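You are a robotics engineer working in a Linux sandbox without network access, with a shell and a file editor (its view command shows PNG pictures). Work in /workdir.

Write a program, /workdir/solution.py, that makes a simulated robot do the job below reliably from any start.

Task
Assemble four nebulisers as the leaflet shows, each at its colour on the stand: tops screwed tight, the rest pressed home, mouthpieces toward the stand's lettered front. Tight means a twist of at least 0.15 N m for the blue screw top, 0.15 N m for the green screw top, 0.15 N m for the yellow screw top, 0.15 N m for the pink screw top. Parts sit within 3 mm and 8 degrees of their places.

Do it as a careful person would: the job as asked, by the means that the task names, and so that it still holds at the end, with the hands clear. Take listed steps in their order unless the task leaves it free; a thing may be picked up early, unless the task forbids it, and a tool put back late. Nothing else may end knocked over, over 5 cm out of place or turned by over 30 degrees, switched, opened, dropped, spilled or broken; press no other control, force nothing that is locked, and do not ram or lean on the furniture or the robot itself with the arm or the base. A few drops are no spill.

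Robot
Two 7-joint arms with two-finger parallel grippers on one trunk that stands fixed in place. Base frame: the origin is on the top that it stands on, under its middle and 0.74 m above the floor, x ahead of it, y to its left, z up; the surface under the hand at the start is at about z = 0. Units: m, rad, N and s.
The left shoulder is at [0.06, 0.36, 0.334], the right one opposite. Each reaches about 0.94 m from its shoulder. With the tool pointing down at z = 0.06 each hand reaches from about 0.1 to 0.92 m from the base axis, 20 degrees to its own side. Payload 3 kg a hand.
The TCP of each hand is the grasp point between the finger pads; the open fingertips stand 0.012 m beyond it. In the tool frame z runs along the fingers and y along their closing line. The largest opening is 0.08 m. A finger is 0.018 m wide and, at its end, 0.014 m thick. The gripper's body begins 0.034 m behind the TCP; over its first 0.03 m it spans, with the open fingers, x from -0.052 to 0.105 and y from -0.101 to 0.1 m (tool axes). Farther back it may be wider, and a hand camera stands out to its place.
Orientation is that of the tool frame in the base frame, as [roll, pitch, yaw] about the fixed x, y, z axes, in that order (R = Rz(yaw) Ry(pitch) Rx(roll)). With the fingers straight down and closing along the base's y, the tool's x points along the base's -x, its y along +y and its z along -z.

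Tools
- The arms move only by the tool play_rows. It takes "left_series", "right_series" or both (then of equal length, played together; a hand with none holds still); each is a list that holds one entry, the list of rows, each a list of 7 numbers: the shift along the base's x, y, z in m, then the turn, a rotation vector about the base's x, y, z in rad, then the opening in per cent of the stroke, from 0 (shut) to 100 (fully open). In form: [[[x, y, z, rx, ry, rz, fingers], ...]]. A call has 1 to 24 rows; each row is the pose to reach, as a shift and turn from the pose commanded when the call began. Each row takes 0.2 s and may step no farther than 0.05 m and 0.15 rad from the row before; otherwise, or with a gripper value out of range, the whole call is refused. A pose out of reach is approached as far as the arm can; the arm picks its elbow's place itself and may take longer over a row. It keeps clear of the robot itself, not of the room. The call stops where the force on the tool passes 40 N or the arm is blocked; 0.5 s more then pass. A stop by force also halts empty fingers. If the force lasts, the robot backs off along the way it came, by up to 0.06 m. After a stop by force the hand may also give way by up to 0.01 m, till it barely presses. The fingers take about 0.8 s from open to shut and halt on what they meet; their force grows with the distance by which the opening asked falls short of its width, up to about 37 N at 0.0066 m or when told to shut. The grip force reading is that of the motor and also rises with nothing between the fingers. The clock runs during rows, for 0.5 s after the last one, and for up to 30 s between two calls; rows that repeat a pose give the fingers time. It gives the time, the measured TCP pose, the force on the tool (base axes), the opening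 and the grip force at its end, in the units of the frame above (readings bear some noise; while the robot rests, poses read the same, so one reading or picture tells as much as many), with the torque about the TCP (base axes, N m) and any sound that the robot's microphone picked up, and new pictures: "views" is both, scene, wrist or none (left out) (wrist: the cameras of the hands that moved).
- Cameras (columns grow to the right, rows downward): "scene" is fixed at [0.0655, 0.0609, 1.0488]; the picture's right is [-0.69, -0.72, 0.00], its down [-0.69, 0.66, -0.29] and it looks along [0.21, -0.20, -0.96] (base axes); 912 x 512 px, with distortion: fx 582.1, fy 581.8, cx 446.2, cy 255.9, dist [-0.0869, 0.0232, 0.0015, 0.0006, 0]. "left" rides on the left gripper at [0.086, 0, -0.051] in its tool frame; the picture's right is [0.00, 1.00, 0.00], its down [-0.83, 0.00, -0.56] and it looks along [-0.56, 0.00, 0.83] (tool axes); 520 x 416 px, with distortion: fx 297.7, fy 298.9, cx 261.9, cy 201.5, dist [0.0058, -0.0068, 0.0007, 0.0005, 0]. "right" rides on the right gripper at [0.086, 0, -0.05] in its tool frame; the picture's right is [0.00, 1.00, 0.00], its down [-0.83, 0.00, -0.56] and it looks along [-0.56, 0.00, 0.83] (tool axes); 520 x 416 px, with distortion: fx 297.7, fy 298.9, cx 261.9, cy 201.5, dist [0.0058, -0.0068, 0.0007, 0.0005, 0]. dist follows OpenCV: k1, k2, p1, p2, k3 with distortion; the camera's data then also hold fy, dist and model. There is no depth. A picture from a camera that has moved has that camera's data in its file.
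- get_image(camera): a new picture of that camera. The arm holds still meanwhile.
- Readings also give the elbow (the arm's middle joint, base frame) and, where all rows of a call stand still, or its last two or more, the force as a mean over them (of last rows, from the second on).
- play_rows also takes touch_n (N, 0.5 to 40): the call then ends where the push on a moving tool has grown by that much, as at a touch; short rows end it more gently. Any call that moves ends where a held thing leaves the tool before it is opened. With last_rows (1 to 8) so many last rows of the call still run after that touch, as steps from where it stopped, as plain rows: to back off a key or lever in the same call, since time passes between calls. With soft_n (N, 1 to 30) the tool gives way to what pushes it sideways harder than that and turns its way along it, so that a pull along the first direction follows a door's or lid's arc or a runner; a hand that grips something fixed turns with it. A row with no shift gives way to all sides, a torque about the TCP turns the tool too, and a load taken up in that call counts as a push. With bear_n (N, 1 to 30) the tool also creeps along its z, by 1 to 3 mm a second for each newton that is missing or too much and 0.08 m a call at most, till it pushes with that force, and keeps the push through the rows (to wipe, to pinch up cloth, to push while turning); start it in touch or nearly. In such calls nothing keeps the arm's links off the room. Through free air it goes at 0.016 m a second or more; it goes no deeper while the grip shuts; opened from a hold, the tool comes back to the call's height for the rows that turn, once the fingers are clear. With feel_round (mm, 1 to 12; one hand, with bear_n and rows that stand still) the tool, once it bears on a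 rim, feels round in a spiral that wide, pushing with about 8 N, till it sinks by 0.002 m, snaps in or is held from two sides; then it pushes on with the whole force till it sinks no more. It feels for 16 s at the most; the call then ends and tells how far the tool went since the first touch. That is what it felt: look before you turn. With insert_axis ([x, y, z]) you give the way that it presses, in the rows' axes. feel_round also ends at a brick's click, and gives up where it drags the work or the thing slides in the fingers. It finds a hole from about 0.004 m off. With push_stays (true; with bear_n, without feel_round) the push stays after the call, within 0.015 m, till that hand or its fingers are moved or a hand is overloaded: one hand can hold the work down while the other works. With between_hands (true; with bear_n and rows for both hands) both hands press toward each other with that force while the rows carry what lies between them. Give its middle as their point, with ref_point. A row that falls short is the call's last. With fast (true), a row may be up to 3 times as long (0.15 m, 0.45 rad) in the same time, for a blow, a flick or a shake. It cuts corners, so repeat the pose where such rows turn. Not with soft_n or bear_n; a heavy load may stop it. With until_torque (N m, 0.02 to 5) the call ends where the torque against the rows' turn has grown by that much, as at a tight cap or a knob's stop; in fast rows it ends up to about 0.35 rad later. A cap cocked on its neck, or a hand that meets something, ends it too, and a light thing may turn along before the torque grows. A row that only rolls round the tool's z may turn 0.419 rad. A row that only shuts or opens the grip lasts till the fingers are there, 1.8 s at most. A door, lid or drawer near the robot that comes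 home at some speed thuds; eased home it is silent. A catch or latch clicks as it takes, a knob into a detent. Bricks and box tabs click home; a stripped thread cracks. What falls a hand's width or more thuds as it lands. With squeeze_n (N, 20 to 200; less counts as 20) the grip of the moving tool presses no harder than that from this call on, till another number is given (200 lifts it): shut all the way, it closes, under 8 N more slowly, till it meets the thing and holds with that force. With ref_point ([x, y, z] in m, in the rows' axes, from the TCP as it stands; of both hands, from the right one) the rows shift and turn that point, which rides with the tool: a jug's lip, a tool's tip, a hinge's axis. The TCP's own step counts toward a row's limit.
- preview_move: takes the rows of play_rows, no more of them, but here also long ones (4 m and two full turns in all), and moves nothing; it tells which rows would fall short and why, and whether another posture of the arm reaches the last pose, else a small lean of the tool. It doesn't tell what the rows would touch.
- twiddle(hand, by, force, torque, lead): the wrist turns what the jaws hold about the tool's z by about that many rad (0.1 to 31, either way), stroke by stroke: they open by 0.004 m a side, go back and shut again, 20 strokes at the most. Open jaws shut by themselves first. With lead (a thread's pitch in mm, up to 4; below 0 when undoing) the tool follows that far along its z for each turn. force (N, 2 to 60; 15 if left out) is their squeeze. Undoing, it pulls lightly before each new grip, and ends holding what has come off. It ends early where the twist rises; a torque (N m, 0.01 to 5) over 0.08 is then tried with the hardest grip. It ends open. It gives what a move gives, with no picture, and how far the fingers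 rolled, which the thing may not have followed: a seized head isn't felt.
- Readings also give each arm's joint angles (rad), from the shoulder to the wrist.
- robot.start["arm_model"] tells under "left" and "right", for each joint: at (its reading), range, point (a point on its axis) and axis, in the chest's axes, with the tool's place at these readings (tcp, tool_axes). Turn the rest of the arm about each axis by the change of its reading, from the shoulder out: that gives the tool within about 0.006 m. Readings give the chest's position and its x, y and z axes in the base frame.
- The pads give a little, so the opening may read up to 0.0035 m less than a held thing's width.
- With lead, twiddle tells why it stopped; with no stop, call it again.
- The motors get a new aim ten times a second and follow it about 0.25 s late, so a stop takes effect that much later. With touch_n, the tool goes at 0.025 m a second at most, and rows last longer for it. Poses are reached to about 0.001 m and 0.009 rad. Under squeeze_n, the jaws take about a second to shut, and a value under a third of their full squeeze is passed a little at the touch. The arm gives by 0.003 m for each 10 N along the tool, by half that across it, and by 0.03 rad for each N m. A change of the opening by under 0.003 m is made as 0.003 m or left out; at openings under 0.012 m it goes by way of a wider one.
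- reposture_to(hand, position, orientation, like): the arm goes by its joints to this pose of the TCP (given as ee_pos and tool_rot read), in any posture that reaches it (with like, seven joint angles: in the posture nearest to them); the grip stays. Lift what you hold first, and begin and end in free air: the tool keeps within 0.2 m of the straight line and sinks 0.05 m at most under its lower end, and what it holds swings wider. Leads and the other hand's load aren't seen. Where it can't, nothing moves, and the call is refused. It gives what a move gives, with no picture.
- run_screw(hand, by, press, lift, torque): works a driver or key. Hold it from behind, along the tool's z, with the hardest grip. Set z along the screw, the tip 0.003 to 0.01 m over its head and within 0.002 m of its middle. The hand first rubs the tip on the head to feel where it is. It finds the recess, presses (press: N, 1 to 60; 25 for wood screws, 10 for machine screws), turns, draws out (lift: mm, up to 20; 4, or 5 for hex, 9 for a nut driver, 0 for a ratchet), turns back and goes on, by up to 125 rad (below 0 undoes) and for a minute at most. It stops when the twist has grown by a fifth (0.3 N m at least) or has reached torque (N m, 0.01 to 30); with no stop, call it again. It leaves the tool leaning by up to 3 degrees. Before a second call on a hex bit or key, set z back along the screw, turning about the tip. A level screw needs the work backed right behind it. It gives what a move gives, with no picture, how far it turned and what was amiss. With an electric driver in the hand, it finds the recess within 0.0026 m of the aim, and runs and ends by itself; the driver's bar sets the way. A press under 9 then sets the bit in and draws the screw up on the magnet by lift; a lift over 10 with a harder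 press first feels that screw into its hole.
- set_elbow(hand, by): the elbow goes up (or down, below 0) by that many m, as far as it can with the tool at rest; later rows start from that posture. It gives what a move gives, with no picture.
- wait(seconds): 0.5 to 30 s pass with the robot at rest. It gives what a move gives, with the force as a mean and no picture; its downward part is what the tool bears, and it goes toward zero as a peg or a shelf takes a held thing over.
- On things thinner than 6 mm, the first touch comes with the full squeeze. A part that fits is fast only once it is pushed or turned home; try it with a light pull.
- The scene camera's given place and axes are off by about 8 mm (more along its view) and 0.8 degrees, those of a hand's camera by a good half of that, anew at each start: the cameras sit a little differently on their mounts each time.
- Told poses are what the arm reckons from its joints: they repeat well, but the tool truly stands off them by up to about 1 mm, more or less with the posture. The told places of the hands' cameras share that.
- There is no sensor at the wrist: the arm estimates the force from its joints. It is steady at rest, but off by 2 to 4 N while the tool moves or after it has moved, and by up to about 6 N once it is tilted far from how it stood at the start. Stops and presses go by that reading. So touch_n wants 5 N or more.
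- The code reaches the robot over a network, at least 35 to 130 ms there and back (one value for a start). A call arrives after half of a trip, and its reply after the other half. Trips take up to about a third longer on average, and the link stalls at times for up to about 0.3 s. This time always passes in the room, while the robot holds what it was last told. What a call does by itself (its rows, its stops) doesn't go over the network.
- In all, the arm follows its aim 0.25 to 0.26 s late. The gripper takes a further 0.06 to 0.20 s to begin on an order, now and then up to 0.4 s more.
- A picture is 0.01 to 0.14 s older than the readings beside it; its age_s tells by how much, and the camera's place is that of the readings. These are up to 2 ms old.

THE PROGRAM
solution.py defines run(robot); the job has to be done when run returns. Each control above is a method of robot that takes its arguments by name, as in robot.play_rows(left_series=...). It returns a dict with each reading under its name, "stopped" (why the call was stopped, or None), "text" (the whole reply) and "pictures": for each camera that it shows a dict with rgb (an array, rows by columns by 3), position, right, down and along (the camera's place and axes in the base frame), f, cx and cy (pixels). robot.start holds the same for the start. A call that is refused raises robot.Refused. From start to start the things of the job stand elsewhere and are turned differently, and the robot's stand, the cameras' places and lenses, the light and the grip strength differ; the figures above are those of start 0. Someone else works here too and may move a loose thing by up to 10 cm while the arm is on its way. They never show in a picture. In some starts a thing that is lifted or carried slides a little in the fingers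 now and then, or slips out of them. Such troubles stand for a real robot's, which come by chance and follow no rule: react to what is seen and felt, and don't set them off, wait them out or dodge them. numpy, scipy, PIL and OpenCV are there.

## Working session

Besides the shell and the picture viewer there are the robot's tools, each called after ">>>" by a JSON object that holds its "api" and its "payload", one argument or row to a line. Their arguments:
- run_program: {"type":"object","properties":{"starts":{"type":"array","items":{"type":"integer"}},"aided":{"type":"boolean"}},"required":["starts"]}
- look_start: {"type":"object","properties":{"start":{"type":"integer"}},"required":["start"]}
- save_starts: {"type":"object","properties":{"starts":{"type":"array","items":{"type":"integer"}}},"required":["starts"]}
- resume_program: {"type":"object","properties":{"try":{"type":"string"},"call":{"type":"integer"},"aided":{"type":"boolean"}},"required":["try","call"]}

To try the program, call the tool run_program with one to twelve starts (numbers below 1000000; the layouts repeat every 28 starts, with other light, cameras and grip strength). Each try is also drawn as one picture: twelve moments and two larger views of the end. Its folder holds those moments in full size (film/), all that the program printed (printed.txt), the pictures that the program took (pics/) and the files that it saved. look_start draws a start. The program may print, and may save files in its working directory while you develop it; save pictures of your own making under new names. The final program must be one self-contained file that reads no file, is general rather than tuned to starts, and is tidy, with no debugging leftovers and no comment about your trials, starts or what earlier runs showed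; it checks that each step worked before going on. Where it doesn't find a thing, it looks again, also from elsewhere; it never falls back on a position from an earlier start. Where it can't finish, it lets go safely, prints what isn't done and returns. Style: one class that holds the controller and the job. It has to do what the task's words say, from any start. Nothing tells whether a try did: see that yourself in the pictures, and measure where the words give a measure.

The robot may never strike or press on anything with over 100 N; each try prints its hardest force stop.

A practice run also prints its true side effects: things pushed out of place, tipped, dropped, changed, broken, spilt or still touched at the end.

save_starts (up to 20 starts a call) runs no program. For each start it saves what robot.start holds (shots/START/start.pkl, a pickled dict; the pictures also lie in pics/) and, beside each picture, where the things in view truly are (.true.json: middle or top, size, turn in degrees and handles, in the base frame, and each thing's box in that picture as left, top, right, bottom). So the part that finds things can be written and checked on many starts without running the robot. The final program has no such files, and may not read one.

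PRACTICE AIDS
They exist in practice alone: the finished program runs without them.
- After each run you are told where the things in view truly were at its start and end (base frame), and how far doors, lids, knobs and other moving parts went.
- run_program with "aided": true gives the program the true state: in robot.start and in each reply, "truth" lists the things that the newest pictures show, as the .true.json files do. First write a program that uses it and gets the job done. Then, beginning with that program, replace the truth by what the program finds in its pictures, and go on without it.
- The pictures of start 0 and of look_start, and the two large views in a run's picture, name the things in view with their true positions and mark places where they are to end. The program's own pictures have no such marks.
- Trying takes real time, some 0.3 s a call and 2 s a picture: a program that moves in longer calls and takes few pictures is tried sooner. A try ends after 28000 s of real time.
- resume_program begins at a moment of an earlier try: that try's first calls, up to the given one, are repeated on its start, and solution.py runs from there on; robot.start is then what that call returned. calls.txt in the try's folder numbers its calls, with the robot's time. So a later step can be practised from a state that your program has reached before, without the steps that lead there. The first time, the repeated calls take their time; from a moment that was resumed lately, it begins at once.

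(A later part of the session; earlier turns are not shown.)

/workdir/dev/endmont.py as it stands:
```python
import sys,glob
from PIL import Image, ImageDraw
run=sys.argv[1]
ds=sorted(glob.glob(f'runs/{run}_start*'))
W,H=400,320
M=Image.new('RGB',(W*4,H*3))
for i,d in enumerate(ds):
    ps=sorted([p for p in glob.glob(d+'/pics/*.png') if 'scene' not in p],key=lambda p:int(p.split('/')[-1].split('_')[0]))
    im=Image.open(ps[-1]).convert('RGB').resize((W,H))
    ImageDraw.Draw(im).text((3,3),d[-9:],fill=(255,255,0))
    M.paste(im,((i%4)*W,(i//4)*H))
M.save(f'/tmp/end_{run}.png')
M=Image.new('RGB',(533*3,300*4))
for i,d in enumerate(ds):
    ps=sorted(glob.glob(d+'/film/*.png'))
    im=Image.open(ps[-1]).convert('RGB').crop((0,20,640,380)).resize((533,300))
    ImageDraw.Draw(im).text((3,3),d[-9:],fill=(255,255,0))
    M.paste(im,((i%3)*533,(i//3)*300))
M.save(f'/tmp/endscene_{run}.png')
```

View /tmp/end_042.png

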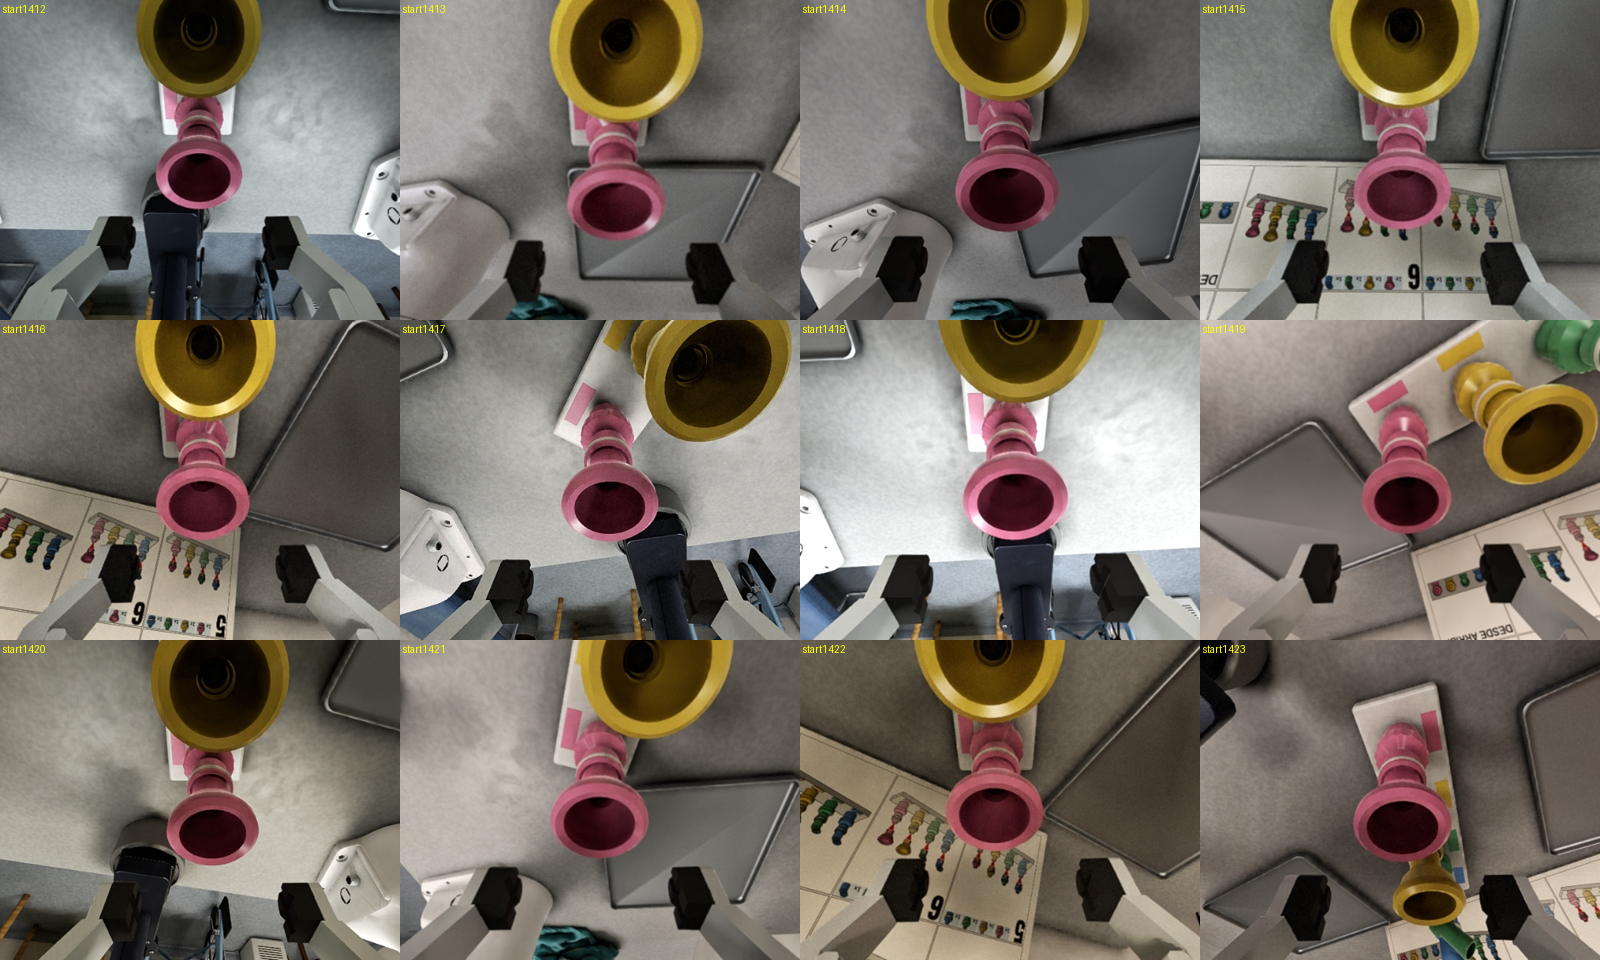

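View /tmp/endscene_042.png

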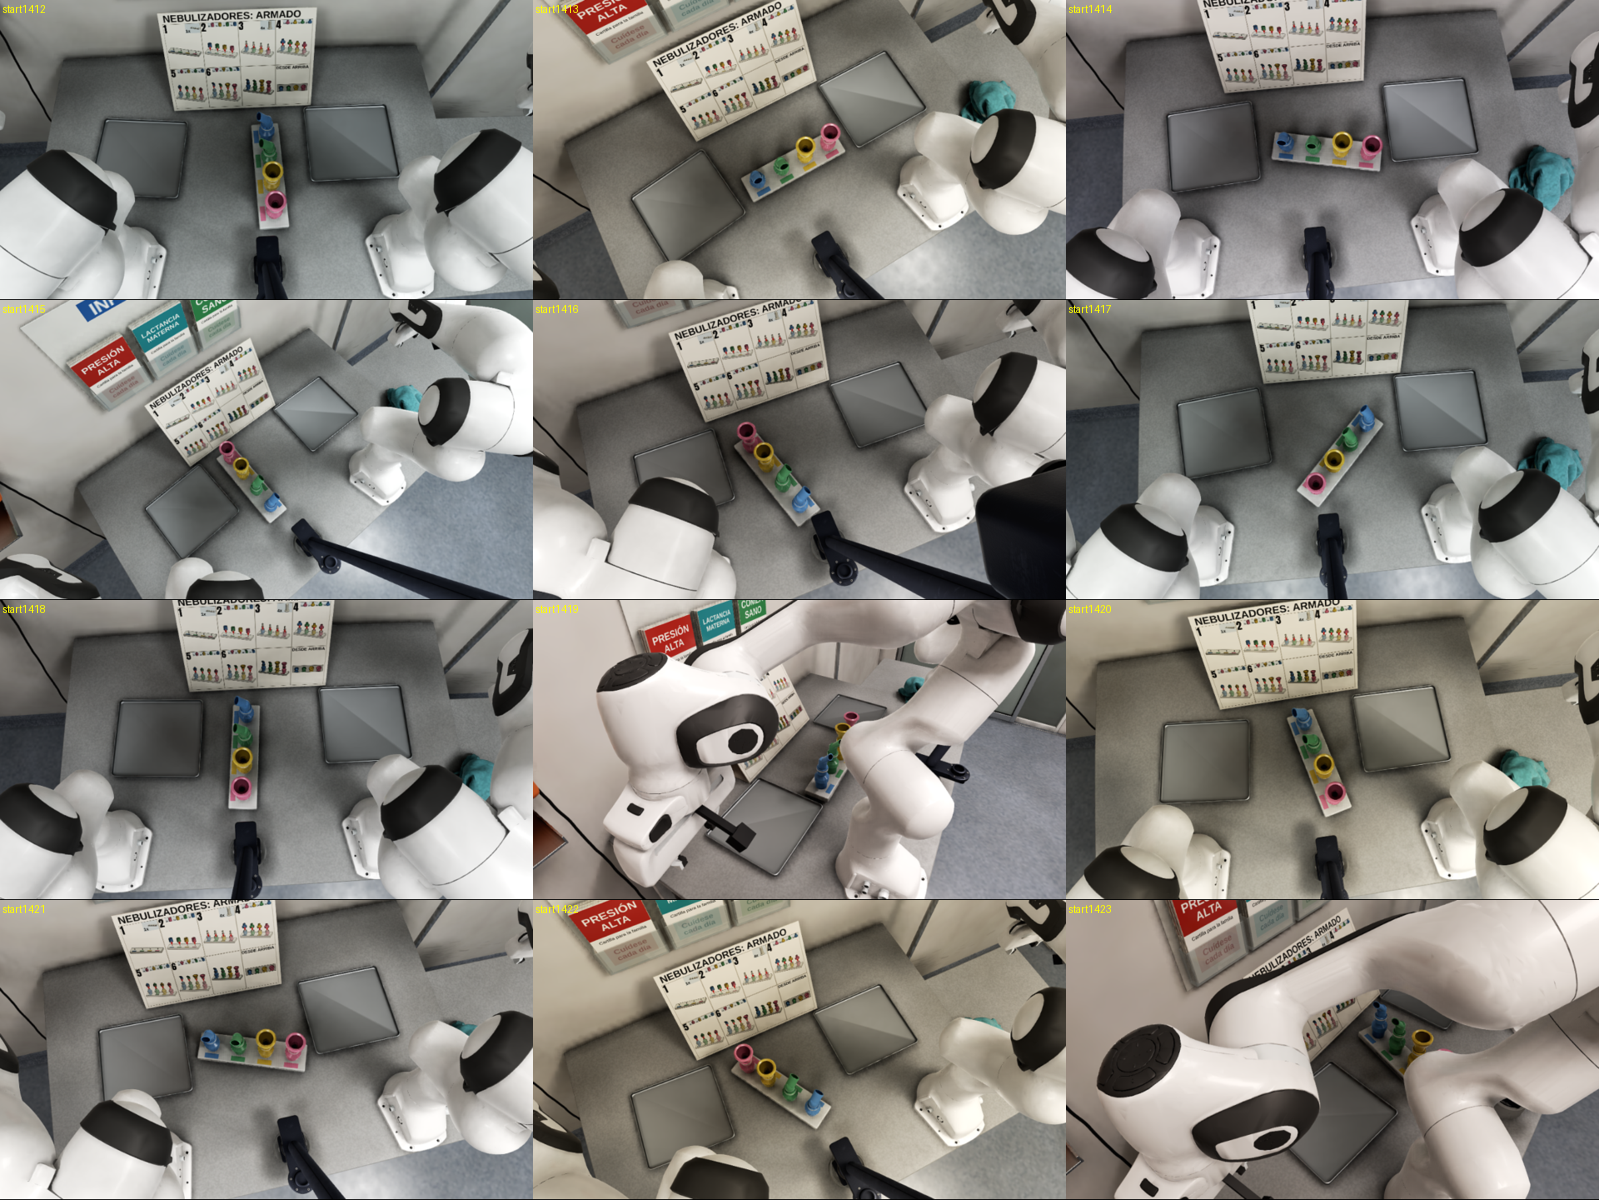

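>>> {"api": "run_program", "payload": {
  "starts": [2824,2825,2826,2827,2828,2829,2830,2831,2832,2833,2834,2835]
}}

```text
start 2824: the program ran to its end; ended at 1532 s after 897 calls; force stops 1, the hardest at 49 N; side effects: none; picture: runs/043_start2824/film.png
truly, at the start (base frame, m): nebuliser stand middle [0.261, 0.022, 0.017], turned -28.0 degrees; jet cone middle [0.287, -0.174, 0.019], turned 97.0 degrees; jet cone middle [0.245, 0.386, 0.023], turned -81.0 degrees; jet cone middle [0.355, -0.405, 0.023], turned -90.0 degrees; jet cone middle [0.338, 0.28, 0.023], turned -81.0 degrees; blue nebuliser cup middle [0.329, 0.339, 0.025], turned -81.0 degrees; blue screw top middle [0.403, 0.351, 0.024], turned -81.0 degrees; blue valve chamber middle [0.43, -0.225, 0.024], turned -90.0 degrees; blue mouthpiece middle [0.257, 0.266, 0.03], turned -81.0 degrees; green nebuliser cup middle [0.355, -0.285, 0.025], turned -90.0 degrees; green screw top middle [0.43, -0.345, 0.024], turned -90.0 degrees; green valve chamber middle [0.348, 0.22, 0.024], turned -81.0 degrees; green mouthpiece middle [0.273, -0.225, 0.03], turned -90.0 degrees; yellow nebuliser cup middle [0.412, 0.292, 0.025], turned -81.0 degrees; yellow screw top middle [0.255, 0.327, 0.024], turned -81.0 degrees; yellow valve chamber middle [0.355, -0.225, 0.024], turned -90.0 degrees
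truly, at the end (base frame, m): nebuliser stand middle [0.26, 0.023, 0.017], turned -28.0 degrees; blue screw top middle [0.16, 0.078, 0.072], turned -141.0 degrees; blue valve chamber middle [0.16, 0.078, 0.097], turned -133.0 degrees; blue mouthpiece middle [0.157, 0.072, 0.13], turned -28.0 degrees; green nebuliser cup middle [0.228, 0.042, 0.043], turned -47.0 degrees; green screw top middle [0.228, 0.042, 0.072], turned -136.0 degrees; green valve chamber middle [0.228, 0.042, 0.097], turned -107.0 degrees; green mouthpiece middle [0.224, 0.036, 0.13], turned -27.0 degrees; yellow nebuliser cup middle [0.295, 0.007, 0.043], turned -149.0 degrees; yellow screw top middle [0.295, 0.007, 0.072], turned -29.0 degrees; yellow valve chamber middle [0.295, 0.007, 0.097], turned -118.0 degrees; yellow infant mask middle [0.295, 0.007, 0.127], turned -103.0 degrees; pink nebuliser cup middle [0.362, -0.029, 0.043], turned -38.0 degrees; pink screw top middle [0.362, -0.029, 0.072], turned -159.0 degrees; pink valve chamber middle [0.362, -0.029, 0.097], turned -107.0 degrees; pink infant mask middle [0.362, -0.029, 0.127], turned -164.0 degrees
blue cone: a part is not where it was

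start 2825: the program ran to its end; ended at 1610 s after 907 calls; force stops 0; side effects: none; picture: runs/043_start2825/film.png
truly, at the start (base frame, m): nebuliser stand middle [0.24, -0.005, 0.017], turned 167.0 degrees; jet cone middle [0.23, -0.219, 0.019], turned -163.0 degrees; jet cone middle [0.218, 0.376, 0.023], turned -93.0 degrees; jet cone middle [0.305, -0.455, 0.023], turned -90.0 degrees; jet cone middle [0.287, 0.253, 0.023], turned -93.0 degrees; blue nebuliser cup middle [0.29, 0.313, 0.025], turned -93.0 degrees; blue screw top middle [0.365, 0.309, 0.024], turned -93.0 degrees; blue valve chamber middle [0.38, -0.275, 0.024], turned -90.0 degrees; blue mouthpiece middle [0.204, 0.257, 0.03], turned -93.0 degrees; green nebuliser cup middle [0.305, -0.335, 0.025], turned -90.0 degrees; green screw top middle [0.38, -0.395, 0.024], turned -90.0 degrees; green valve chamber middle [0.284, 0.193, 0.024], turned -93.0 degrees; green mouthpiece middle [0.223, -0.275, 0.03], turned -90.0 degrees; yellow nebuliser cup middle [0.362, 0.249, 0.025], turned -93.0 degrees; yellow screw top middle [0.215, 0.317, 0.024], turned -93.0 degrees; yellow valve chamber middle [0.305, -0.275, 0.024], turned -90.0 degrees
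truly, at the end (base frame, m): nebuliser stand middle [0.238, -0.005, 0.017], turned 166.0 degrees; blue nebuliser cup middle [0.348, -0.034, 0.043], turned -169.0 degrees; blue screw top middle [0.348, -0.034, 0.072], turned 176.0 degrees; blue valve chamber middle [0.348, -0.034, 0.097], turned 76.0 degrees; blue mouthpiece middle [0.35, -0.027, 0.13], turned 167.0 degrees; green screw top middle [0.274, -0.016, 0.072], turned -34.0 degrees; green valve chamber middle [0.274, -0.016, 0.097], turned 102.0 degrees; green mouthpiece middle [0.276, -0.009, 0.13], turned 166.0 degrees; yellow screw top middle [0.201, 0.002, 0.072], turned -84.0 degrees; yellow valve chamber middle [0.201, 0.002, 0.097], turned -89.0 degrees; yellow infant mask middle [0.201, 0.002, 0.127], turned 76.0 degrees; pink nebuliser cup middle [0.127, 0.021, 0.043], turned 134.0 degrees; pink screw top middle [0.127, 0.021, 0.072], turned 135.0 degrees; pink valve chamber middle [0.127, 0.021, 0.097], turned -166.0 degrees; pink infant mask middle [0.127, 0.021, 0.127], turned 90.0 degrees; teal pyjama top middle [0.09, -0.664, 0.031], its own corners (two of the hem, then the upper outer ends) [[0.02, -0.667, 0.002], [0.081, -0.666, 0.002], [0.12, -0.761, 0.001], [0.033, -0.584, 0.005]], the middle of its top edge [0.174, -0.663, 0.003], 19% lying open
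green valve: a part is not where it was

start 2826: the program ran to its end; ended at 1507 s after 852 calls; force stops 0; side effects: none; picture: runs/043_start2826/film.png
truly, at the start (base frame, m): nebuliser stand middle [0.232, 0.04, 0.017], turned 159.0 degrees; jet cone middle [0.251, -0.352, 0.023], turned 11.0 degrees; jet cone middle [0.257, 0.386, 0.023], turned -93.0 degrees; jet cone middle [0.355, -0.405, 0.023], turned -90.0 degrees; jet cone middle [0.326, 0.262, 0.023], turned -93.0 degrees; blue nebuliser cup middle [0.329, 0.322, 0.025], turned -93.0 degrees; blue screw top middle [0.404, 0.318, 0.024], turned -93.0 degrees; blue valve chamber middle [0.43, -0.225, 0.024], turned -90.0 degrees; blue mouthpiece middle [0.243, 0.266, 0.03], turned -93.0 degrees; green nebuliser cup middle [0.355, -0.285, 0.025], turned -90.0 degrees; green screw top middle [0.43, -0.345, 0.024], turned -90.0 degrees; green valve chamber middle [0.323, 0.202, 0.024], turned -93.0 degrees; green mouthpiece middle [0.273, -0.225, 0.03], turned -90.0 degrees; yellow nebuliser cup middle [0.401, 0.258, 0.025], turned -93.0 degrees; yellow screw top middle [0.254, 0.326, 0.024], turned -93.0 degrees; yellow valve chamber middle [0.355, -0.225, 0.024], turned -90.0 degrees
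truly, at the end (base frame, m): nebuliser stand middle [0.232, 0.039, 0.017], turned 159.0 degrees; blue nebuliser cup middle [0.338, -0.004, 0.043], turned 111.0 degrees; blue screw top middle [0.338, -0.004, 0.072], turned 36.0 degrees; blue valve chamber middle [0.338, -0.004, 0.097], turned 77.0 degrees; blue mouthpiece middle [0.34, 0.003, 0.13], turned 159.0 degrees; green nebuliser cup middle [0.267, 0.024, 0.043], turned -51.0 degrees; green screw top middle [0.267, 0.024, 0.072], turned 47.0 degrees; green valve chamber middle [0.267, 0.024, 0.097], turned -174.0 degrees; green mouthpiece middle [0.269, 0.031, 0.13], turned 159.0 degrees; yellow screw top middle [0.196, 0.051, 0.072], turned -71.0 degrees; yellow valve chamber middle [0.196, 0.051, 0.097], turned -111.0 degrees; yellow infant mask middle [0.196, 0.051, 0.127], turned -96.0 degrees; pink nebuliser cup middle [0.125, 0.078, 0.043], turned -148.0 degrees; pink screw top middle [0.125, 0.078, 0.072], turned 76.0 degrees; pink valve chamber middle [0.125, 0.078, 0.097], turned -68.0 degrees; pink infant mask middle [0.125, 0.078, 0.127], turned -114.0 degrees

start 2827: the program ran to its end; ended at 1463 s after 848 calls; force stops 1, the hardest at 40 N; side effects: none; picture: runs/043_start2827/film.png
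truly, at the start (base frame, m): nebuliser stand middle [0.272, 0.063, 0.017], turned 50.0 degrees; jet cone middle [0.247, -0.251, 0.023], turned 93.0 degrees; jet cone middle [0.266, 0.454, 0.023], turned -86.0 degrees; jet cone middle [0.35, -0.318, 0.023], turned -90.0 degrees; jet cone middle [0.349, 0.34, 0.023], turned -86.0 degrees; blue nebuliser cup middle [0.345, 0.399, 0.025], turned -86.0 degrees; blue screw top middle [0.42, 0.404, 0.024], turned -86.0 degrees; blue valve chamber middle [0.425, -0.138, 0.024], turned -90.0 degrees; blue mouthpiece middle [0.266, 0.334, 0.03], turned -86.0 degrees; green nebuliser cup middle [0.35, -0.198, 0.025], turned -90.0 degrees; green screw top middle [0.425, -0.258, 0.024], turned -90.0 degrees; green valve chamber middle [0.352, 0.28, 0.024], turned -86.0 degrees; green mouthpiece middle [0.268, -0.138, 0.03], turned -90.0 degrees; yellow nebuliser cup middle [0.423, 0.344, 0.025], turned -86.0 degrees; yellow screw top middle [0.27, 0.395, 0.024], turned -86.0 degrees; yellow valve chamber middle [0.35, -0.138, 0.024], turned -90.0 degrees
truly, at the end (base frame, m): nebuliser stand middle [0.268, 0.066, 0.017], turned 49.0 degrees; blue nebuliser cup middle [0.192, -0.02, 0.043], turned 145.0 degrees; blue screw top middle [0.192, -0.02, 0.072], turned 25.0 degrees; blue valve chamber middle [0.192, -0.02, 0.097], turned -11.0 degrees; blue mouthpiece middle [0.198, -0.024, 0.13], turned 50.0 degrees; green nebuliser cup middle [0.241, 0.038, 0.043], turned -95.0 degrees; green screw top middle [0.241, 0.038, 0.072], turned -92.0 degrees; green valve chamber middle [0.241, 0.038, 0.097], turned 171.0 degrees; green mouthpiece middle [0.247, 0.033, 0.13], turned 50.0 degrees; yellow nebuliser cup middle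 [0.291, 0.096, 0.043], turned 23.0 degrees; yellow screw top middle [0.291, 0.096, 0.072], turned -124.0 degrees; yellow valve chamber middle [0.291, 0.096, 0.097], turned -41.0 degrees; yellow infant mask middle [0.291, 0.096, 0.127], turned -41.0 degrees; pink nebuliser cup middle [0.34, 0.154, 0.043], turned 170.0 degrees; pink screw top middle [0.34, 0.154, 0.072], turned -158.0 degrees; pink valve chamber middle [0.34, 0.154, 0.097], turned -38.0 degrees

start 2828: the program ran to its end; ended at 1525 s after 872 calls; force stops 0; side effects: none; picture: runs/043_start2828/film.png
truly, at the start (base frame, m): nebuliser stand middle [0.236, -0.189, 0.017], turned 159.0 degrees; jet cone middle [0.28, -0.495, 0.023], turned -90.0 degrees; jet cone middle [0.268, 0.23, 0.023], turned -93.0 degrees; jet cone middle [0.355, -0.555, 0.023], turned -90.0 degrees; jet cone middle [0.335, 0.106, 0.023], turned -93.0 degrees; blue nebuliser cup middle [0.339, 0.166, 0.025], turned -93.0 degrees; blue screw top middle [0.414, 0.161, 0.024], turned -93.0 degrees; blue valve chamber middle [0.43, -0.375, 0.024], turned -90.0 degrees; blue mouthpiece middle [0.253, 0.111, 0.03], turned -93.0 degrees; green nebuliser cup middle [0.355, -0.435, 0.025], turned -90.0 degrees; green screw top middle [0.43, -0.495, 0.024], turned -90.0 degrees; green valve chamber middle [0.332, 0.046, 0.024], turned -93.0 degrees; green mouthpiece middle [0.273, -0.375, 0.03], turned -90.0 degrees; yellow nebuliser cup middle [0.41, 0.101, 0.025], turned -93.0 degrees; yellow screw top middle [0.264, 0.17, 0.024], turned -93.0 degrees; yellow valve chamber middle [0.355, -0.375, 0.024], turned -90.0 degrees
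truly, at the end (base frame, m): nebuliser stand middle [0.235, -0.188, 0.017], turned 159.0 degrees; blue nebuliser cup middle [0.341, -0.231, 0.043], turned -179.0 degrees; blue screw top middle [0.341, -0.231, 0.072], turned 164.0 degrees; blue valve chamber middle [0.341, -0.231, 0.097], turned -111.0 degrees; blue mouthpiece middle [0.344, -0.224, 0.13], turned 159.0 degrees; green nebuliser cup middle [0.27, -0.204, 0.043], turned -111.0 degrees; green screw top middle [0.27, -0.204, 0.072], turned -150.0 degrees; green valve chamber middle [0.27, -0.204, 0.097], turned 141.0 degrees; green mouthpiece middle [0.272, -0.197, 0.13], turned 159.0 degrees; yellow nebuliser cup middle [0.199, -0.177, 0.043], turned 87.0 degrees; yellow screw top middle [0.199, -0.177, 0.072], turned 179.0 degrees; yellow valve chamber middle [0.199, -0.177, 0.097], turned -96.0 degrees; yellow infant mask middle [0.199, -0.177, 0.127], turned -37.0 degrees; pink nebuliser cup middle [0.128, -0.15, 0.043], turned -115.0 degrees; pink screw top middle [0.128, -0.15, 0.072], turned -58.0 degrees; pink valve chamber middle [0.128, -0.15, 0.097], turned -142.0 degrees

start 2829: the program ran to its end; ended at 1671 s after 903 calls; force stops 1, the hardest at 49 N; side effects: none; picture: runs/043_start2829/film.png
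truly, at the start (base frame, m): nebuliser stand middle [0.277, 0.06, 0.017], turned -88.0 degrees; jet cone middle [0.193, -0.297, 0.019], turned -142.0 degrees; jet cone middle [0.28, 0.455, 0.023], turned -90.0 degrees; jet cone middle [0.355, -0.355, 0.023], turned -90.0 degrees; jet cone middle [0.355, 0.335, 0.023], turned -90.0 degrees; blue nebuliser cup middle [0.355, 0.395, 0.025], turned -90.0 degrees; blue screw top middle [0.43, 0.395, 0.024], turned -90.0 degrees; blue valve chamber middle [0.43, -0.175, 0.024], turned -90.0 degrees; blue mouthpiece middle [0.273, 0.335, 0.03], turned -90.0 degrees; green nebuliser cup middle [0.355, -0.235, 0.025], turned -90.0 degrees; green screw top middle [0.43, -0.295, 0.024], turned -90.0 degrees; green valve chamber middle [0.355, 0.275, 0.024], turned -90.0 degrees; green mouthpiece middle [0.268, -0.174, 0.017], turned 43.0 degrees; yellow nebuliser cup middle [0.43, 0.335, 0.025], turned -90.0 degrees; yellow screw top middle [0.28, 0.395, 0.024], turned -90.0 degrees; yellow valve chamber middle [0.355, -0.175, 0.024], turned -90.0 degrees
truly, at the end (base frame, m): nebuliser stand middle [0.275, 0.062, 0.017], turned -87.0 degrees; blue nebuliser cup middle [0.271, 0.176, 0.043], turned -172.0 degrees; blue screw top middle [0.271, 0.176, 0.072], turned -127.0 degrees; blue valve chamber middle [0.271, 0.176, 0.097], turned -117.0 degrees; blue mouthpiece middle [0.264, 0.175, 0.13], turned -87.0 degrees; green nebuliser cup middle [0.275, 0.1, 0.043], turned -25.0 degrees; green screw top middle [0.275, 0.1, 0.072], turned 171.0 degrees; green valve chamber middle [0.275, 0.1, 0.097], turned -177.0 degrees; green mouthpiece middle [0.268, 0.1, 0.13], turned -87.0 degrees; yellow nebuliser cup middle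 [0.279, 0.024, 0.043], turned 138.0 degrees; yellow screw top middle [0.279, 0.024, 0.072], turned 153.0 degrees; yellow valve chamber middle [0.279, 0.024, 0.097], turned -88.0 degrees; yellow infant mask middle [0.279, 0.024, 0.127], turned -133.0 degrees; pink nebuliser cup middle [0.283, -0.052, 0.043], turned 176.0 degrees; pink screw top middle [0.283, -0.052, 0.072], turned 158.0 degrees; pink valve chamber middle [0.283, -0.052, 0.097], turned -117.0 degrees

start 2830: the program ran to its end; ended at 1459 s after 850 calls; force stops 3, the hardest at 52 N; side effects: none; picture: runs/043_start2830/film.png
truly, at the start (base frame, m): nebuliser stand middle [0.227, 0.099, 0.017], turned 7.0 degrees; jet cone middle [0.28, -0.295, 0.023], turned -90.0 degrees; jet cone middle [0.274, 0.421, 0.023], turned -98.0 degrees; jet cone middle [0.355, -0.355, 0.023], turned -90.0 degrees; jet cone middle [0.332, 0.292, 0.023], turned -98.0 degrees; blue nebuliser cup middle [0.34, 0.351, 0.025], turned -98.0 degrees; blue screw top middle [0.414, 0.341, 0.024], turned -98.0 degrees; blue valve chamber middle [0.43, -0.175, 0.024], turned -90.0 degrees; blue mouthpiece middle [0.25, 0.303, 0.03], turned -98.0 degrees; green nebuliser cup middle [0.355, -0.235, 0.025], turned -90.0 degrees; green screw top middle [0.43, -0.295, 0.024], turned -90.0 degrees; green valve chamber middle [0.324, 0.233, 0.024], turned -98.0 degrees; green mouthpiece middle [0.273, -0.175, 0.03], turned -90.0 degrees; yellow nebuliser cup middle [0.406, 0.282, 0.025], turned -98.0 degrees; yellow screw top middle [0.266, 0.362, 0.024], turned -98.0 degrees; yellow valve chamber middle [0.355, -0.175, 0.024], turned -90.0 degrees
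truly, at the end (base frame, m): nebuliser stand middle [0.226, 0.1, 0.017], turned 7.0 degrees; blue screw top middle [0.113, 0.088, 0.072], turned 101.0 degrees; blue valve chamber middle [0.113, 0.088, 0.097], turned -83.0 degrees; blue mouthpiece middle [0.114, 0.08, 0.13], turned 7.0 degrees; green nebuliser cup middle [0.188, 0.097, 0.043], turned -111.0 degrees; green screw top middle [0.188, 0.097, 0.072], turned -108.0 degrees; green valve chamber middle [0.188, 0.097, 0.097], turned -91.0 degrees; green mouthpiece middle [0.189, 0.089, 0.13], turned 7.0 degrees; yellow nebuliser cup middle [0.264, 0.106, 0.043], turned -138.0 degrees; yellow screw top middle [0.264, 0.106, 0.072], turned -90.0 degrees; yellow valve chamber middle [0.264, 0.106, 0.097], turned -83.0 degrees; yellow infant mask middle [0.264, 0.106, 0.127], turned -83.0 degrees; pink screw top middle [0.339, 0.115, 0.072], turned -111.0 degrees; pink valve chamber middle [0.339, 0.115, 0.097], turned -91.0 degrees; pink infant mask middle [0.339, 0.115, 0.127], turned -91.0 degrees; teal pyjama top middle [0.14, -0.564, 0.031], its own corners (two of the hem, then the upper outer ends) [[0.07, -0.567, 0.002], [0.131, -0.566, 0.002], [0.17, -0.661, 0.001], [0.083, -0.484, 0.005]], the middle of its top edge [0.224, -0.563, 0.003], 19% lying open

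start 2831: the program ran to its end; ended at 1473 s after 873 calls; force stops 0; side effects: none; picture: runs/043_start2831/film.png
truly, at the start (base frame, m): nebuliser stand middle [0.283, -0.102, 0.017], turned 3.0 degrees; jet cone middle [0.26, 0.334, 0.023], turned -88.0 degrees; jet cone middle [0.355, -0.455, 0.023], turned -90.0 degrees; jet cone middle [0.338, 0.216, 0.023], turned -88.0 degrees; blue nebuliser cup middle [0.337, 0.276, 0.025], turned -88.0 degrees; blue screw top middle [0.412, 0.278, 0.024], turned -88.0 degrees; blue valve chamber middle [0.43, -0.275, 0.024], turned -90.0 degrees; blue mouthpiece middle [0.256, 0.214, 0.03], turned -88.0 degrees; green nebuliser cup middle [0.355, -0.335, 0.025], turned -90.0 degrees; green screw top middle [0.43, -0.395, 0.024], turned -90.0 degrees; green valve chamber middle [0.34, 0.156, 0.024], turned -88.0 degrees; green mouthpiece middle [0.273, -0.275, 0.03], turned -90.0 degrees; yellow nebuliser cup middle [0.413, 0.218, 0.025], turned -88.0 degrees; yellow screw top middle [0.262, 0.274, 0.024], turned -88.0 degrees; yellow valve chamber middle [0.355, -0.275, 0.024], turned -90.0 degrees; yellow infant mask middle [0.43, -0.455, 0.027], turned -90.0 degrees
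truly, at the end (base frame, m): nebuliser stand middle [0.283, -0.103, 0.017], turned 3.0 degrees; blue screw top middle [0.169, -0.106, 0.072], turned 27.0 degrees; blue valve chamber middle [0.169, -0.106, 0.097], turned -102.0 degrees; blue mouthpiece middle [0.17, -0.114, 0.13], turned 3.0 degrees; green screw top middle [0.245, -0.102, 0.072], turned -84.0 degrees; green valve chamber middle [0.245, -0.102, 0.097], turned -85.0 degrees; green mouthpiece middle [0.245, -0.11, 0.13], turned 3.0 degrees; yellow nebuliser cup middle [0.321, -0.099, 0.043], turned -133.0 degrees; yellow screw top middle [0.321, -0.099, 0.072], turned 168.0 degrees; yellow valve chamber middle [0.321, -0.099, 0.097], turned -12.0 degrees; yellow infant mask middle [0.321, -0.099, 0.127], turned -87.0 degrees; pink nebuliser cup middle [0.397, -0.095, 0.043], turned -44.0 degrees; pink screw top middle [0.397, -0.095, 0.072], turned -104.0 degrees; pink valve chamber middle [0.397, -0.095, 0.097], turned -86.0 degrees; pink infant mask middle [0.397, -0.095, 0.127], turned -85.0 degrees; teal pyjama top middle [0.141, -0.664, 0.031], its own corners (two of the hem, then the upper outer ends) [[0.07, -0.667, 0.002], [0.131, -0.666, 0.002], [0.17, -0.761, 0.001], [0.083, -0.584, 0.005]], the middle of its top edge [0.224, -0.663, 0.003], 19% lying open

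start 2832: the program ran to its end; ended at 1486 s after 832 calls; force stops 1, the hardest at 45 N; side effects: none; picture: runs/043_start2832/film.png
truly, at the start (base frame, m): nebuliser stand middle [0.264, 0.05, 0.017], turned 28.0 degrees; jet cone middle [0.287, -0.319, 0.023], turned -102.0 degrees; jet cone middle [0.252, 0.421, 0.023], turned -90.0 degrees; jet cone middle [0.355, -0.355, 0.023], turned -90.0 degrees; jet cone middle [0.328, 0.301, 0.023], turned -90.0 degrees; blue nebuliser cup middle [0.327, 0.361, 0.025], turned -90.0 degrees; blue screw top middle [0.402, 0.361, 0.024], turned -90.0 degrees; blue valve chamber middle [0.43, -0.175, 0.024], turned -90.0 degrees; blue mouthpiece middle [0.245, 0.301, 0.03], turned -90.0 degrees; green nebuliser cup middle [0.355, -0.235, 0.025], turned -90.0 degrees; green screw top middle [0.43, -0.295, 0.024], turned -90.0 degrees; green valve chamber middle [0.328, 0.241, 0.024], turned -90.0 degrees; green mouthpiece middle [0.273, -0.175, 0.03], turned -90.0 degrees; yellow nebuliser cup middle [0.403, 0.301, 0.025], turned -90.0 degrees; yellow screw top middle [0.252, 0.361, 0.024], turned -90.0 degrees; yellow valve chamber middle [0.355, -0.175, 0.024], turned -90.0 degrees
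truly, at the end (base frame, m): nebuliser stand middle [0.262, 0.052, 0.017], turned 28.0 degrees; blue screw top middle [0.161, 0.0, 0.072], turned 13.0 degrees; blue valve chamber middle [0.161, 0.0, 0.097], turned -62.0 degrees; blue mouthpiece middle [0.164, -0.007, 0.13], turned 28.0 degrees; green nebuliser cup middle [0.228, 0.036, 0.043], turned -101.0 degrees; green screw top middle [0.228, 0.036, 0.072], turned -67.0 degrees; green valve chamber middle [0.228, 0.036, 0.097], turned -61.0 degrees; green mouthpiece middle [0.232, 0.029, 0.13], turned 28.0 degrees; yellow nebuliser cup middle [0.295, 0.071, 0.043], turned 76.0 degrees; yellow screw top middle [0.295, 0.071, 0.072], turned -44.0 degrees; yellow valve chamber middle [0.295, 0.071, 0.097], turned -62.0 degrees; yellow infant mask middle [0.295, 0.071, 0.127], turned 13.0 degrees; pink screw top middle [0.362, 0.107, 0.072], turned 89.0 degrees; pink valve chamber middle [0.362, 0.107, 0.097], turned -62.0 degrees; pink infant mask middle [0.362, 0.107, 0.127], turned -61.0 degrees; teal pyjama top middle [0.14, -0.564, 0.031], its own corners (two of the hem, then the upper outer ends) [[0.07, -0.567, 0.002], [0.131, -0.566, 0.002], [0.17, -0.661, 0.001], [0.083, -0.484, 0.005]], the middle of its top edge [0.224, -0.563, 0.003], 19% lying open

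start 2833: the program ran to its end; ended at 1561 s after 874 calls; force stops 0; side effects: none; picture: runs/043_start2833/film.png
truly, at the start (base frame, m): nebuliser stand middle [0.275, -0.047, 0.017], turned -96.0 degrees; jet cone middle [0.224, -0.49, 0.019], turned -21.0 degrees; jet cone middle [0.26, 0.36, 0.023], turned -87.0 degrees; jet cone middle [0.355, -0.455, 0.023], turned -90.0 degrees; jet cone middle [0.341, 0.244, 0.023], turned -87.0 degrees; blue nebuliser cup middle [0.338, 0.303, 0.025], turned -87.0 degrees; blue screw top middle [0.413, 0.307, 0.024], turned -87.0 degrees; blue valve chamber middle [0.43, -0.275, 0.024], turned -90.0 degrees; blue mouthpiece middle [0.259, 0.239, 0.03], turned -87.0 degrees; green nebuliser cup middle [0.355, -0.335, 0.025], turned -90.0 degrees; green screw top middle [0.43, -0.395, 0.024], turned -90.0 degrees; green valve chamber middle [0.344, 0.184, 0.024], turned -87.0 degrees; green mouthpiece middle [0.273, -0.275, 0.03], turned -90.0 degrees; yellow nebuliser cup middle [0.416, 0.247, 0.025], turned -87.0 degrees; yellow screw top middle [0.263, 0.3, 0.024], turned -87.0 degrees; yellow valve chamber middle [0.355, -0.275, 0.024], turned -90.0 degrees
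truly, at the end (base frame, m): nebuliser stand middle [0.274, -0.048, 0.017], turned -96.0 degrees; blue nebuliser cup middle [0.287, 0.065, 0.043], turned 179.0 degrees; blue screw top middle [0.287, 0.065, 0.072], turned 136.0 degrees; blue valve chamber middle [0.287, 0.065, 0.097], turned -126.0 degrees; blue mouthpiece middle [0.28, 0.066, 0.13], turned -95.0 degrees; green screw top middle [0.28, -0.01, 0.072], turned -169.0 degrees; green valve chamber middle [0.28, -0.01, 0.097], turned 178.0 degrees; green mouthpiece middle [0.272, -0.01, 0.13], turned -95.0 degrees; yellow screw top middle [0.272, -0.086, 0.072], turned -114.0 degrees; yellow valve chamber middle [0.272, -0.086, 0.097], turned -156.0 degrees; yellow infant mask middle [0.272, -0.086, 0.127], turned -156.0 degrees; pink screw top middle [0.265, -0.162, 0.072], turned -156.0 degrees; pink valve chamber middle [0.265, -0.162, 0.097], turned -152.0 degrees; pink infant mask middle [0.265, -0.162, 0.127], turned 178.0 degrees; teal pyjama top middle [0.14, -0.664, 0.031], its own corners (two of the hem, then the upper outer ends) [[0.07, -0.667, 0.002], [0.131, -0.666, 0.002], [0.17, -0.761, 0.001], [0.083, -0.584, 0.005]], the middle of its top edge [0.224, -0.663, 0.003], 19% lying open; rinsed parts tray middle [0.355, -0.365, 0.007], turned -90.0 degrees

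start 2834: the program ran to its end; ended at 1587 s after 905 calls; force stops 1, the hardest at 46 N; side effects: none; picture: runs/043_start2834/film.png
truly, at the start (base frame, m): nebuliser stand middle [0.275, -0.047, 0.017], turned 22.0 degrees; jet cone middle [0.191, -0.432, 0.019], turned 157.0 degrees; jet cone middle [0.256, 0.367, 0.023], turned -93.0 degrees; jet cone middle [0.355, -0.455, 0.023], turned -90.0 degrees; jet cone middle [0.326, 0.244, 0.023], turned -93.0 degrees; blue nebuliser cup middle [0.328, 0.303, 0.025], turned -93.0 degrees; blue screw top middle [0.403, 0.3, 0.024], turned -93.0 degrees; blue valve chamber middle [0.43, -0.275, 0.024], turned -90.0 degrees; blue mouthpiece middle [0.243, 0.247, 0.03], turned -93.0 degrees; green nebuliser cup middle [0.355, -0.335, 0.025], turned -90.0 degrees; green screw top middle [0.43, -0.395, 0.024], turned -90.0 degrees; green valve chamber middle [0.323, 0.184, 0.024], turned -93.0 degrees; green mouthpiece middle [0.273, -0.275, 0.03], turned -90.0 degrees; yellow nebuliser cup middle [0.4, 0.24, 0.025], turned -93.0 degrees; yellow screw top middle [0.253, 0.307, 0.024], turned -93.0 degrees; yellow valve chamber middle [0.355, -0.275, 0.024], turned -90.0 degrees
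truly, at the end (base frame, m): nebuliser stand middle [0.273, -0.047, 0.017], turned 22.0 degrees; blue nebuliser cup middle [0.167, -0.087, 0.043], turned 147.0 degrees; blue screw top middle [0.167, -0.087, 0.072], turned 10.0 degrees; blue valve chamber middle [0.167, -0.087, 0.097], turned -42.0 degrees; blue mouthpiece middle [0.17, -0.094, 0.13], turned 22.0 degrees; green nebuliser cup middle [0.237, -0.059, 0.043], turned -34.0 degrees; green screw top middle [0.237, -0.059, 0.072], turned -93.0 degrees; green valve chamber middle [0.237, -0.059, 0.097], turned -71.0 degrees; green mouthpiece middle [0.24, -0.066, 0.13], turned 22.0 degrees; yellow nebuliser cup middle [0.308, -0.03, 0.043], turned -110.0 degrees; yellow screw top middle [0.308, -0.03, 0.072], turned 161.0 degrees; yellow valve chamber middle [0.308, -0.03, 0.097], turned -38.0 degrees; yellow infant mask middle [0.308, -0.03, 0.127], turned -68.0 degrees; pink nebuliser cup middle [0.378, -0.002, 0.043], turned 89.0 degrees; pink screw top middle [0.378, -0.002, 0.072], turned 163.0 degrees; pink valve chamber middle [0.378, -0.002, 0.097], turned -69.0 degrees
blue cup: a part is not where it was

start 2835: the program ran to its end; ended at 1689 s after 957 calls; force stops 3, the hardest at 50 N; side effects: none; picture: runs/043_start2835/film.png
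truly, at the start (base frame, m): nebuliser stand middle [0.275, -0.05, 0.017], turned -90.0 degrees; jet cone middle [0.263, 0.37, 0.023], turned -88.0 degrees; jet cone middle [0.355, -0.455, 0.023], turned -90.0 degrees; jet cone middle [0.342, 0.252, 0.023], turned -88.0 degrees; blue nebuliser cup middle [0.34, 0.312, 0.025], turned -88.0 degrees; blue screw top middle [0.415, 0.315, 0.024], turned -88.0 degrees; blue valve chamber middle [0.43, -0.275, 0.024], turned -90.0 degrees; blue mouthpiece middle [0.259, 0.249, 0.03], turned -88.0 degrees; green nebuliser cup middle [0.355, -0.335, 0.025], turned -90.0 degrees; green screw top middle [0.43, -0.395, 0.024], turned -90.0 degrees; green valve chamber middle [0.344, 0.192, 0.024], turned -88.0 degrees; green mouthpiece middle [0.273, -0.275, 0.03], turned -90.0 degrees; yellow nebuliser cup middle [0.417, 0.255, 0.025], turned -88.0 degrees; yellow screw top middle [0.265, 0.31, 0.024], turned -88.0 degrees; yellow valve chamber middle [0.355, -0.275, 0.024], turned -90.0 degrees; yellow infant mask middle [0.43, -0.455, 0.027], turned -90.0 degrees
truly, at the end (base frame, m): nebuliser stand middle [0.273, -0.05, 0.017], turned -90.0 degrees; blue nebuliser cup middle [0.275, 0.064, 0.043], turned -148.0 degrees; blue screw top middle [0.275, 0.064, 0.072], turned 151.0 degrees; blue valve chamber middle [0.275, 0.064, 0.097], turned -135.0 degrees; blue mouthpiece middle [0.267, 0.064, 0.13], turned -89.0 degrees; green nebuliser cup middle [0.275, -0.012, 0.043], turned -84.0 degrees; green screw top middle [0.275, -0.012, 0.072], turned 139.0 degrees; green valve chamber middle [0.275, -0.012, 0.097], turned -178.0 degrees; green mouthpiece middle [0.268, -0.012, 0.13], turned -91.0 degrees; yellow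 nebuliser cup middle [0.275, -0.088, 0.043], turned 142.0 degrees; yellow screw top middle [0.275, -0.088, 0.072], turned -37.0 degrees; yellow valve chamber middle [0.275, -0.088, 0.097], turned -61.0 degrees; yellow infant mask middle [0.275, -0.088, 0.127], turned -165.0 degrees; pink nebuliser cup middle [0.275, -0.164, 0.043], turned -2.0 degrees; pink screw top middle [0.275, -0.164, 0.072], turned -140.0 degrees; pink valve chamber middle [0.275, -0.164, 0.097], turned -163.0 degrees
```

```bash
cd /workdir; python3 dev/endmont.py 043; md5sum solution.py; for r in 041 042 043; do for d in runs/${r}_start*; do if [ -s $d/printed.txt ]; then echo "$d: $(cat $d/printed.txt | tr '\n' '|')"; fi; done; done
```

```text
1f93f129b6d04640a68a9b26d87b8dcb  solution.py
runs/041_start562: yellow cup: a part slipped out of the fingers|green valve: a part is not where it was|
runs/041_start563: green top: a part is not where it was|
runs/041_start565: green cup: a part is not where it was|
runs/041_start567: pink top: a part is not where it was|
runs/041_start568: pink cup: a part is not where it was|
runs/041_start570: yellow cup: a part is not where it was|
runs/041_start571: pink mask: a part is not where it was|
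runs/042_start1419: green cup: a part slipped out of the fingers|
runs/042_start1421: blue cup: a part is not where it was|
runs/042_start1422: green mouthpiece: a part is not where it was|
runs/042_start1423: pink cone: a part is not where it was|
runs/043_start2824: blue cone: a part is not where it was|
runs/043_start2825: green valve: a part is not where it was|
runs/043_start2834: blue cup: a part is not where it was|
```

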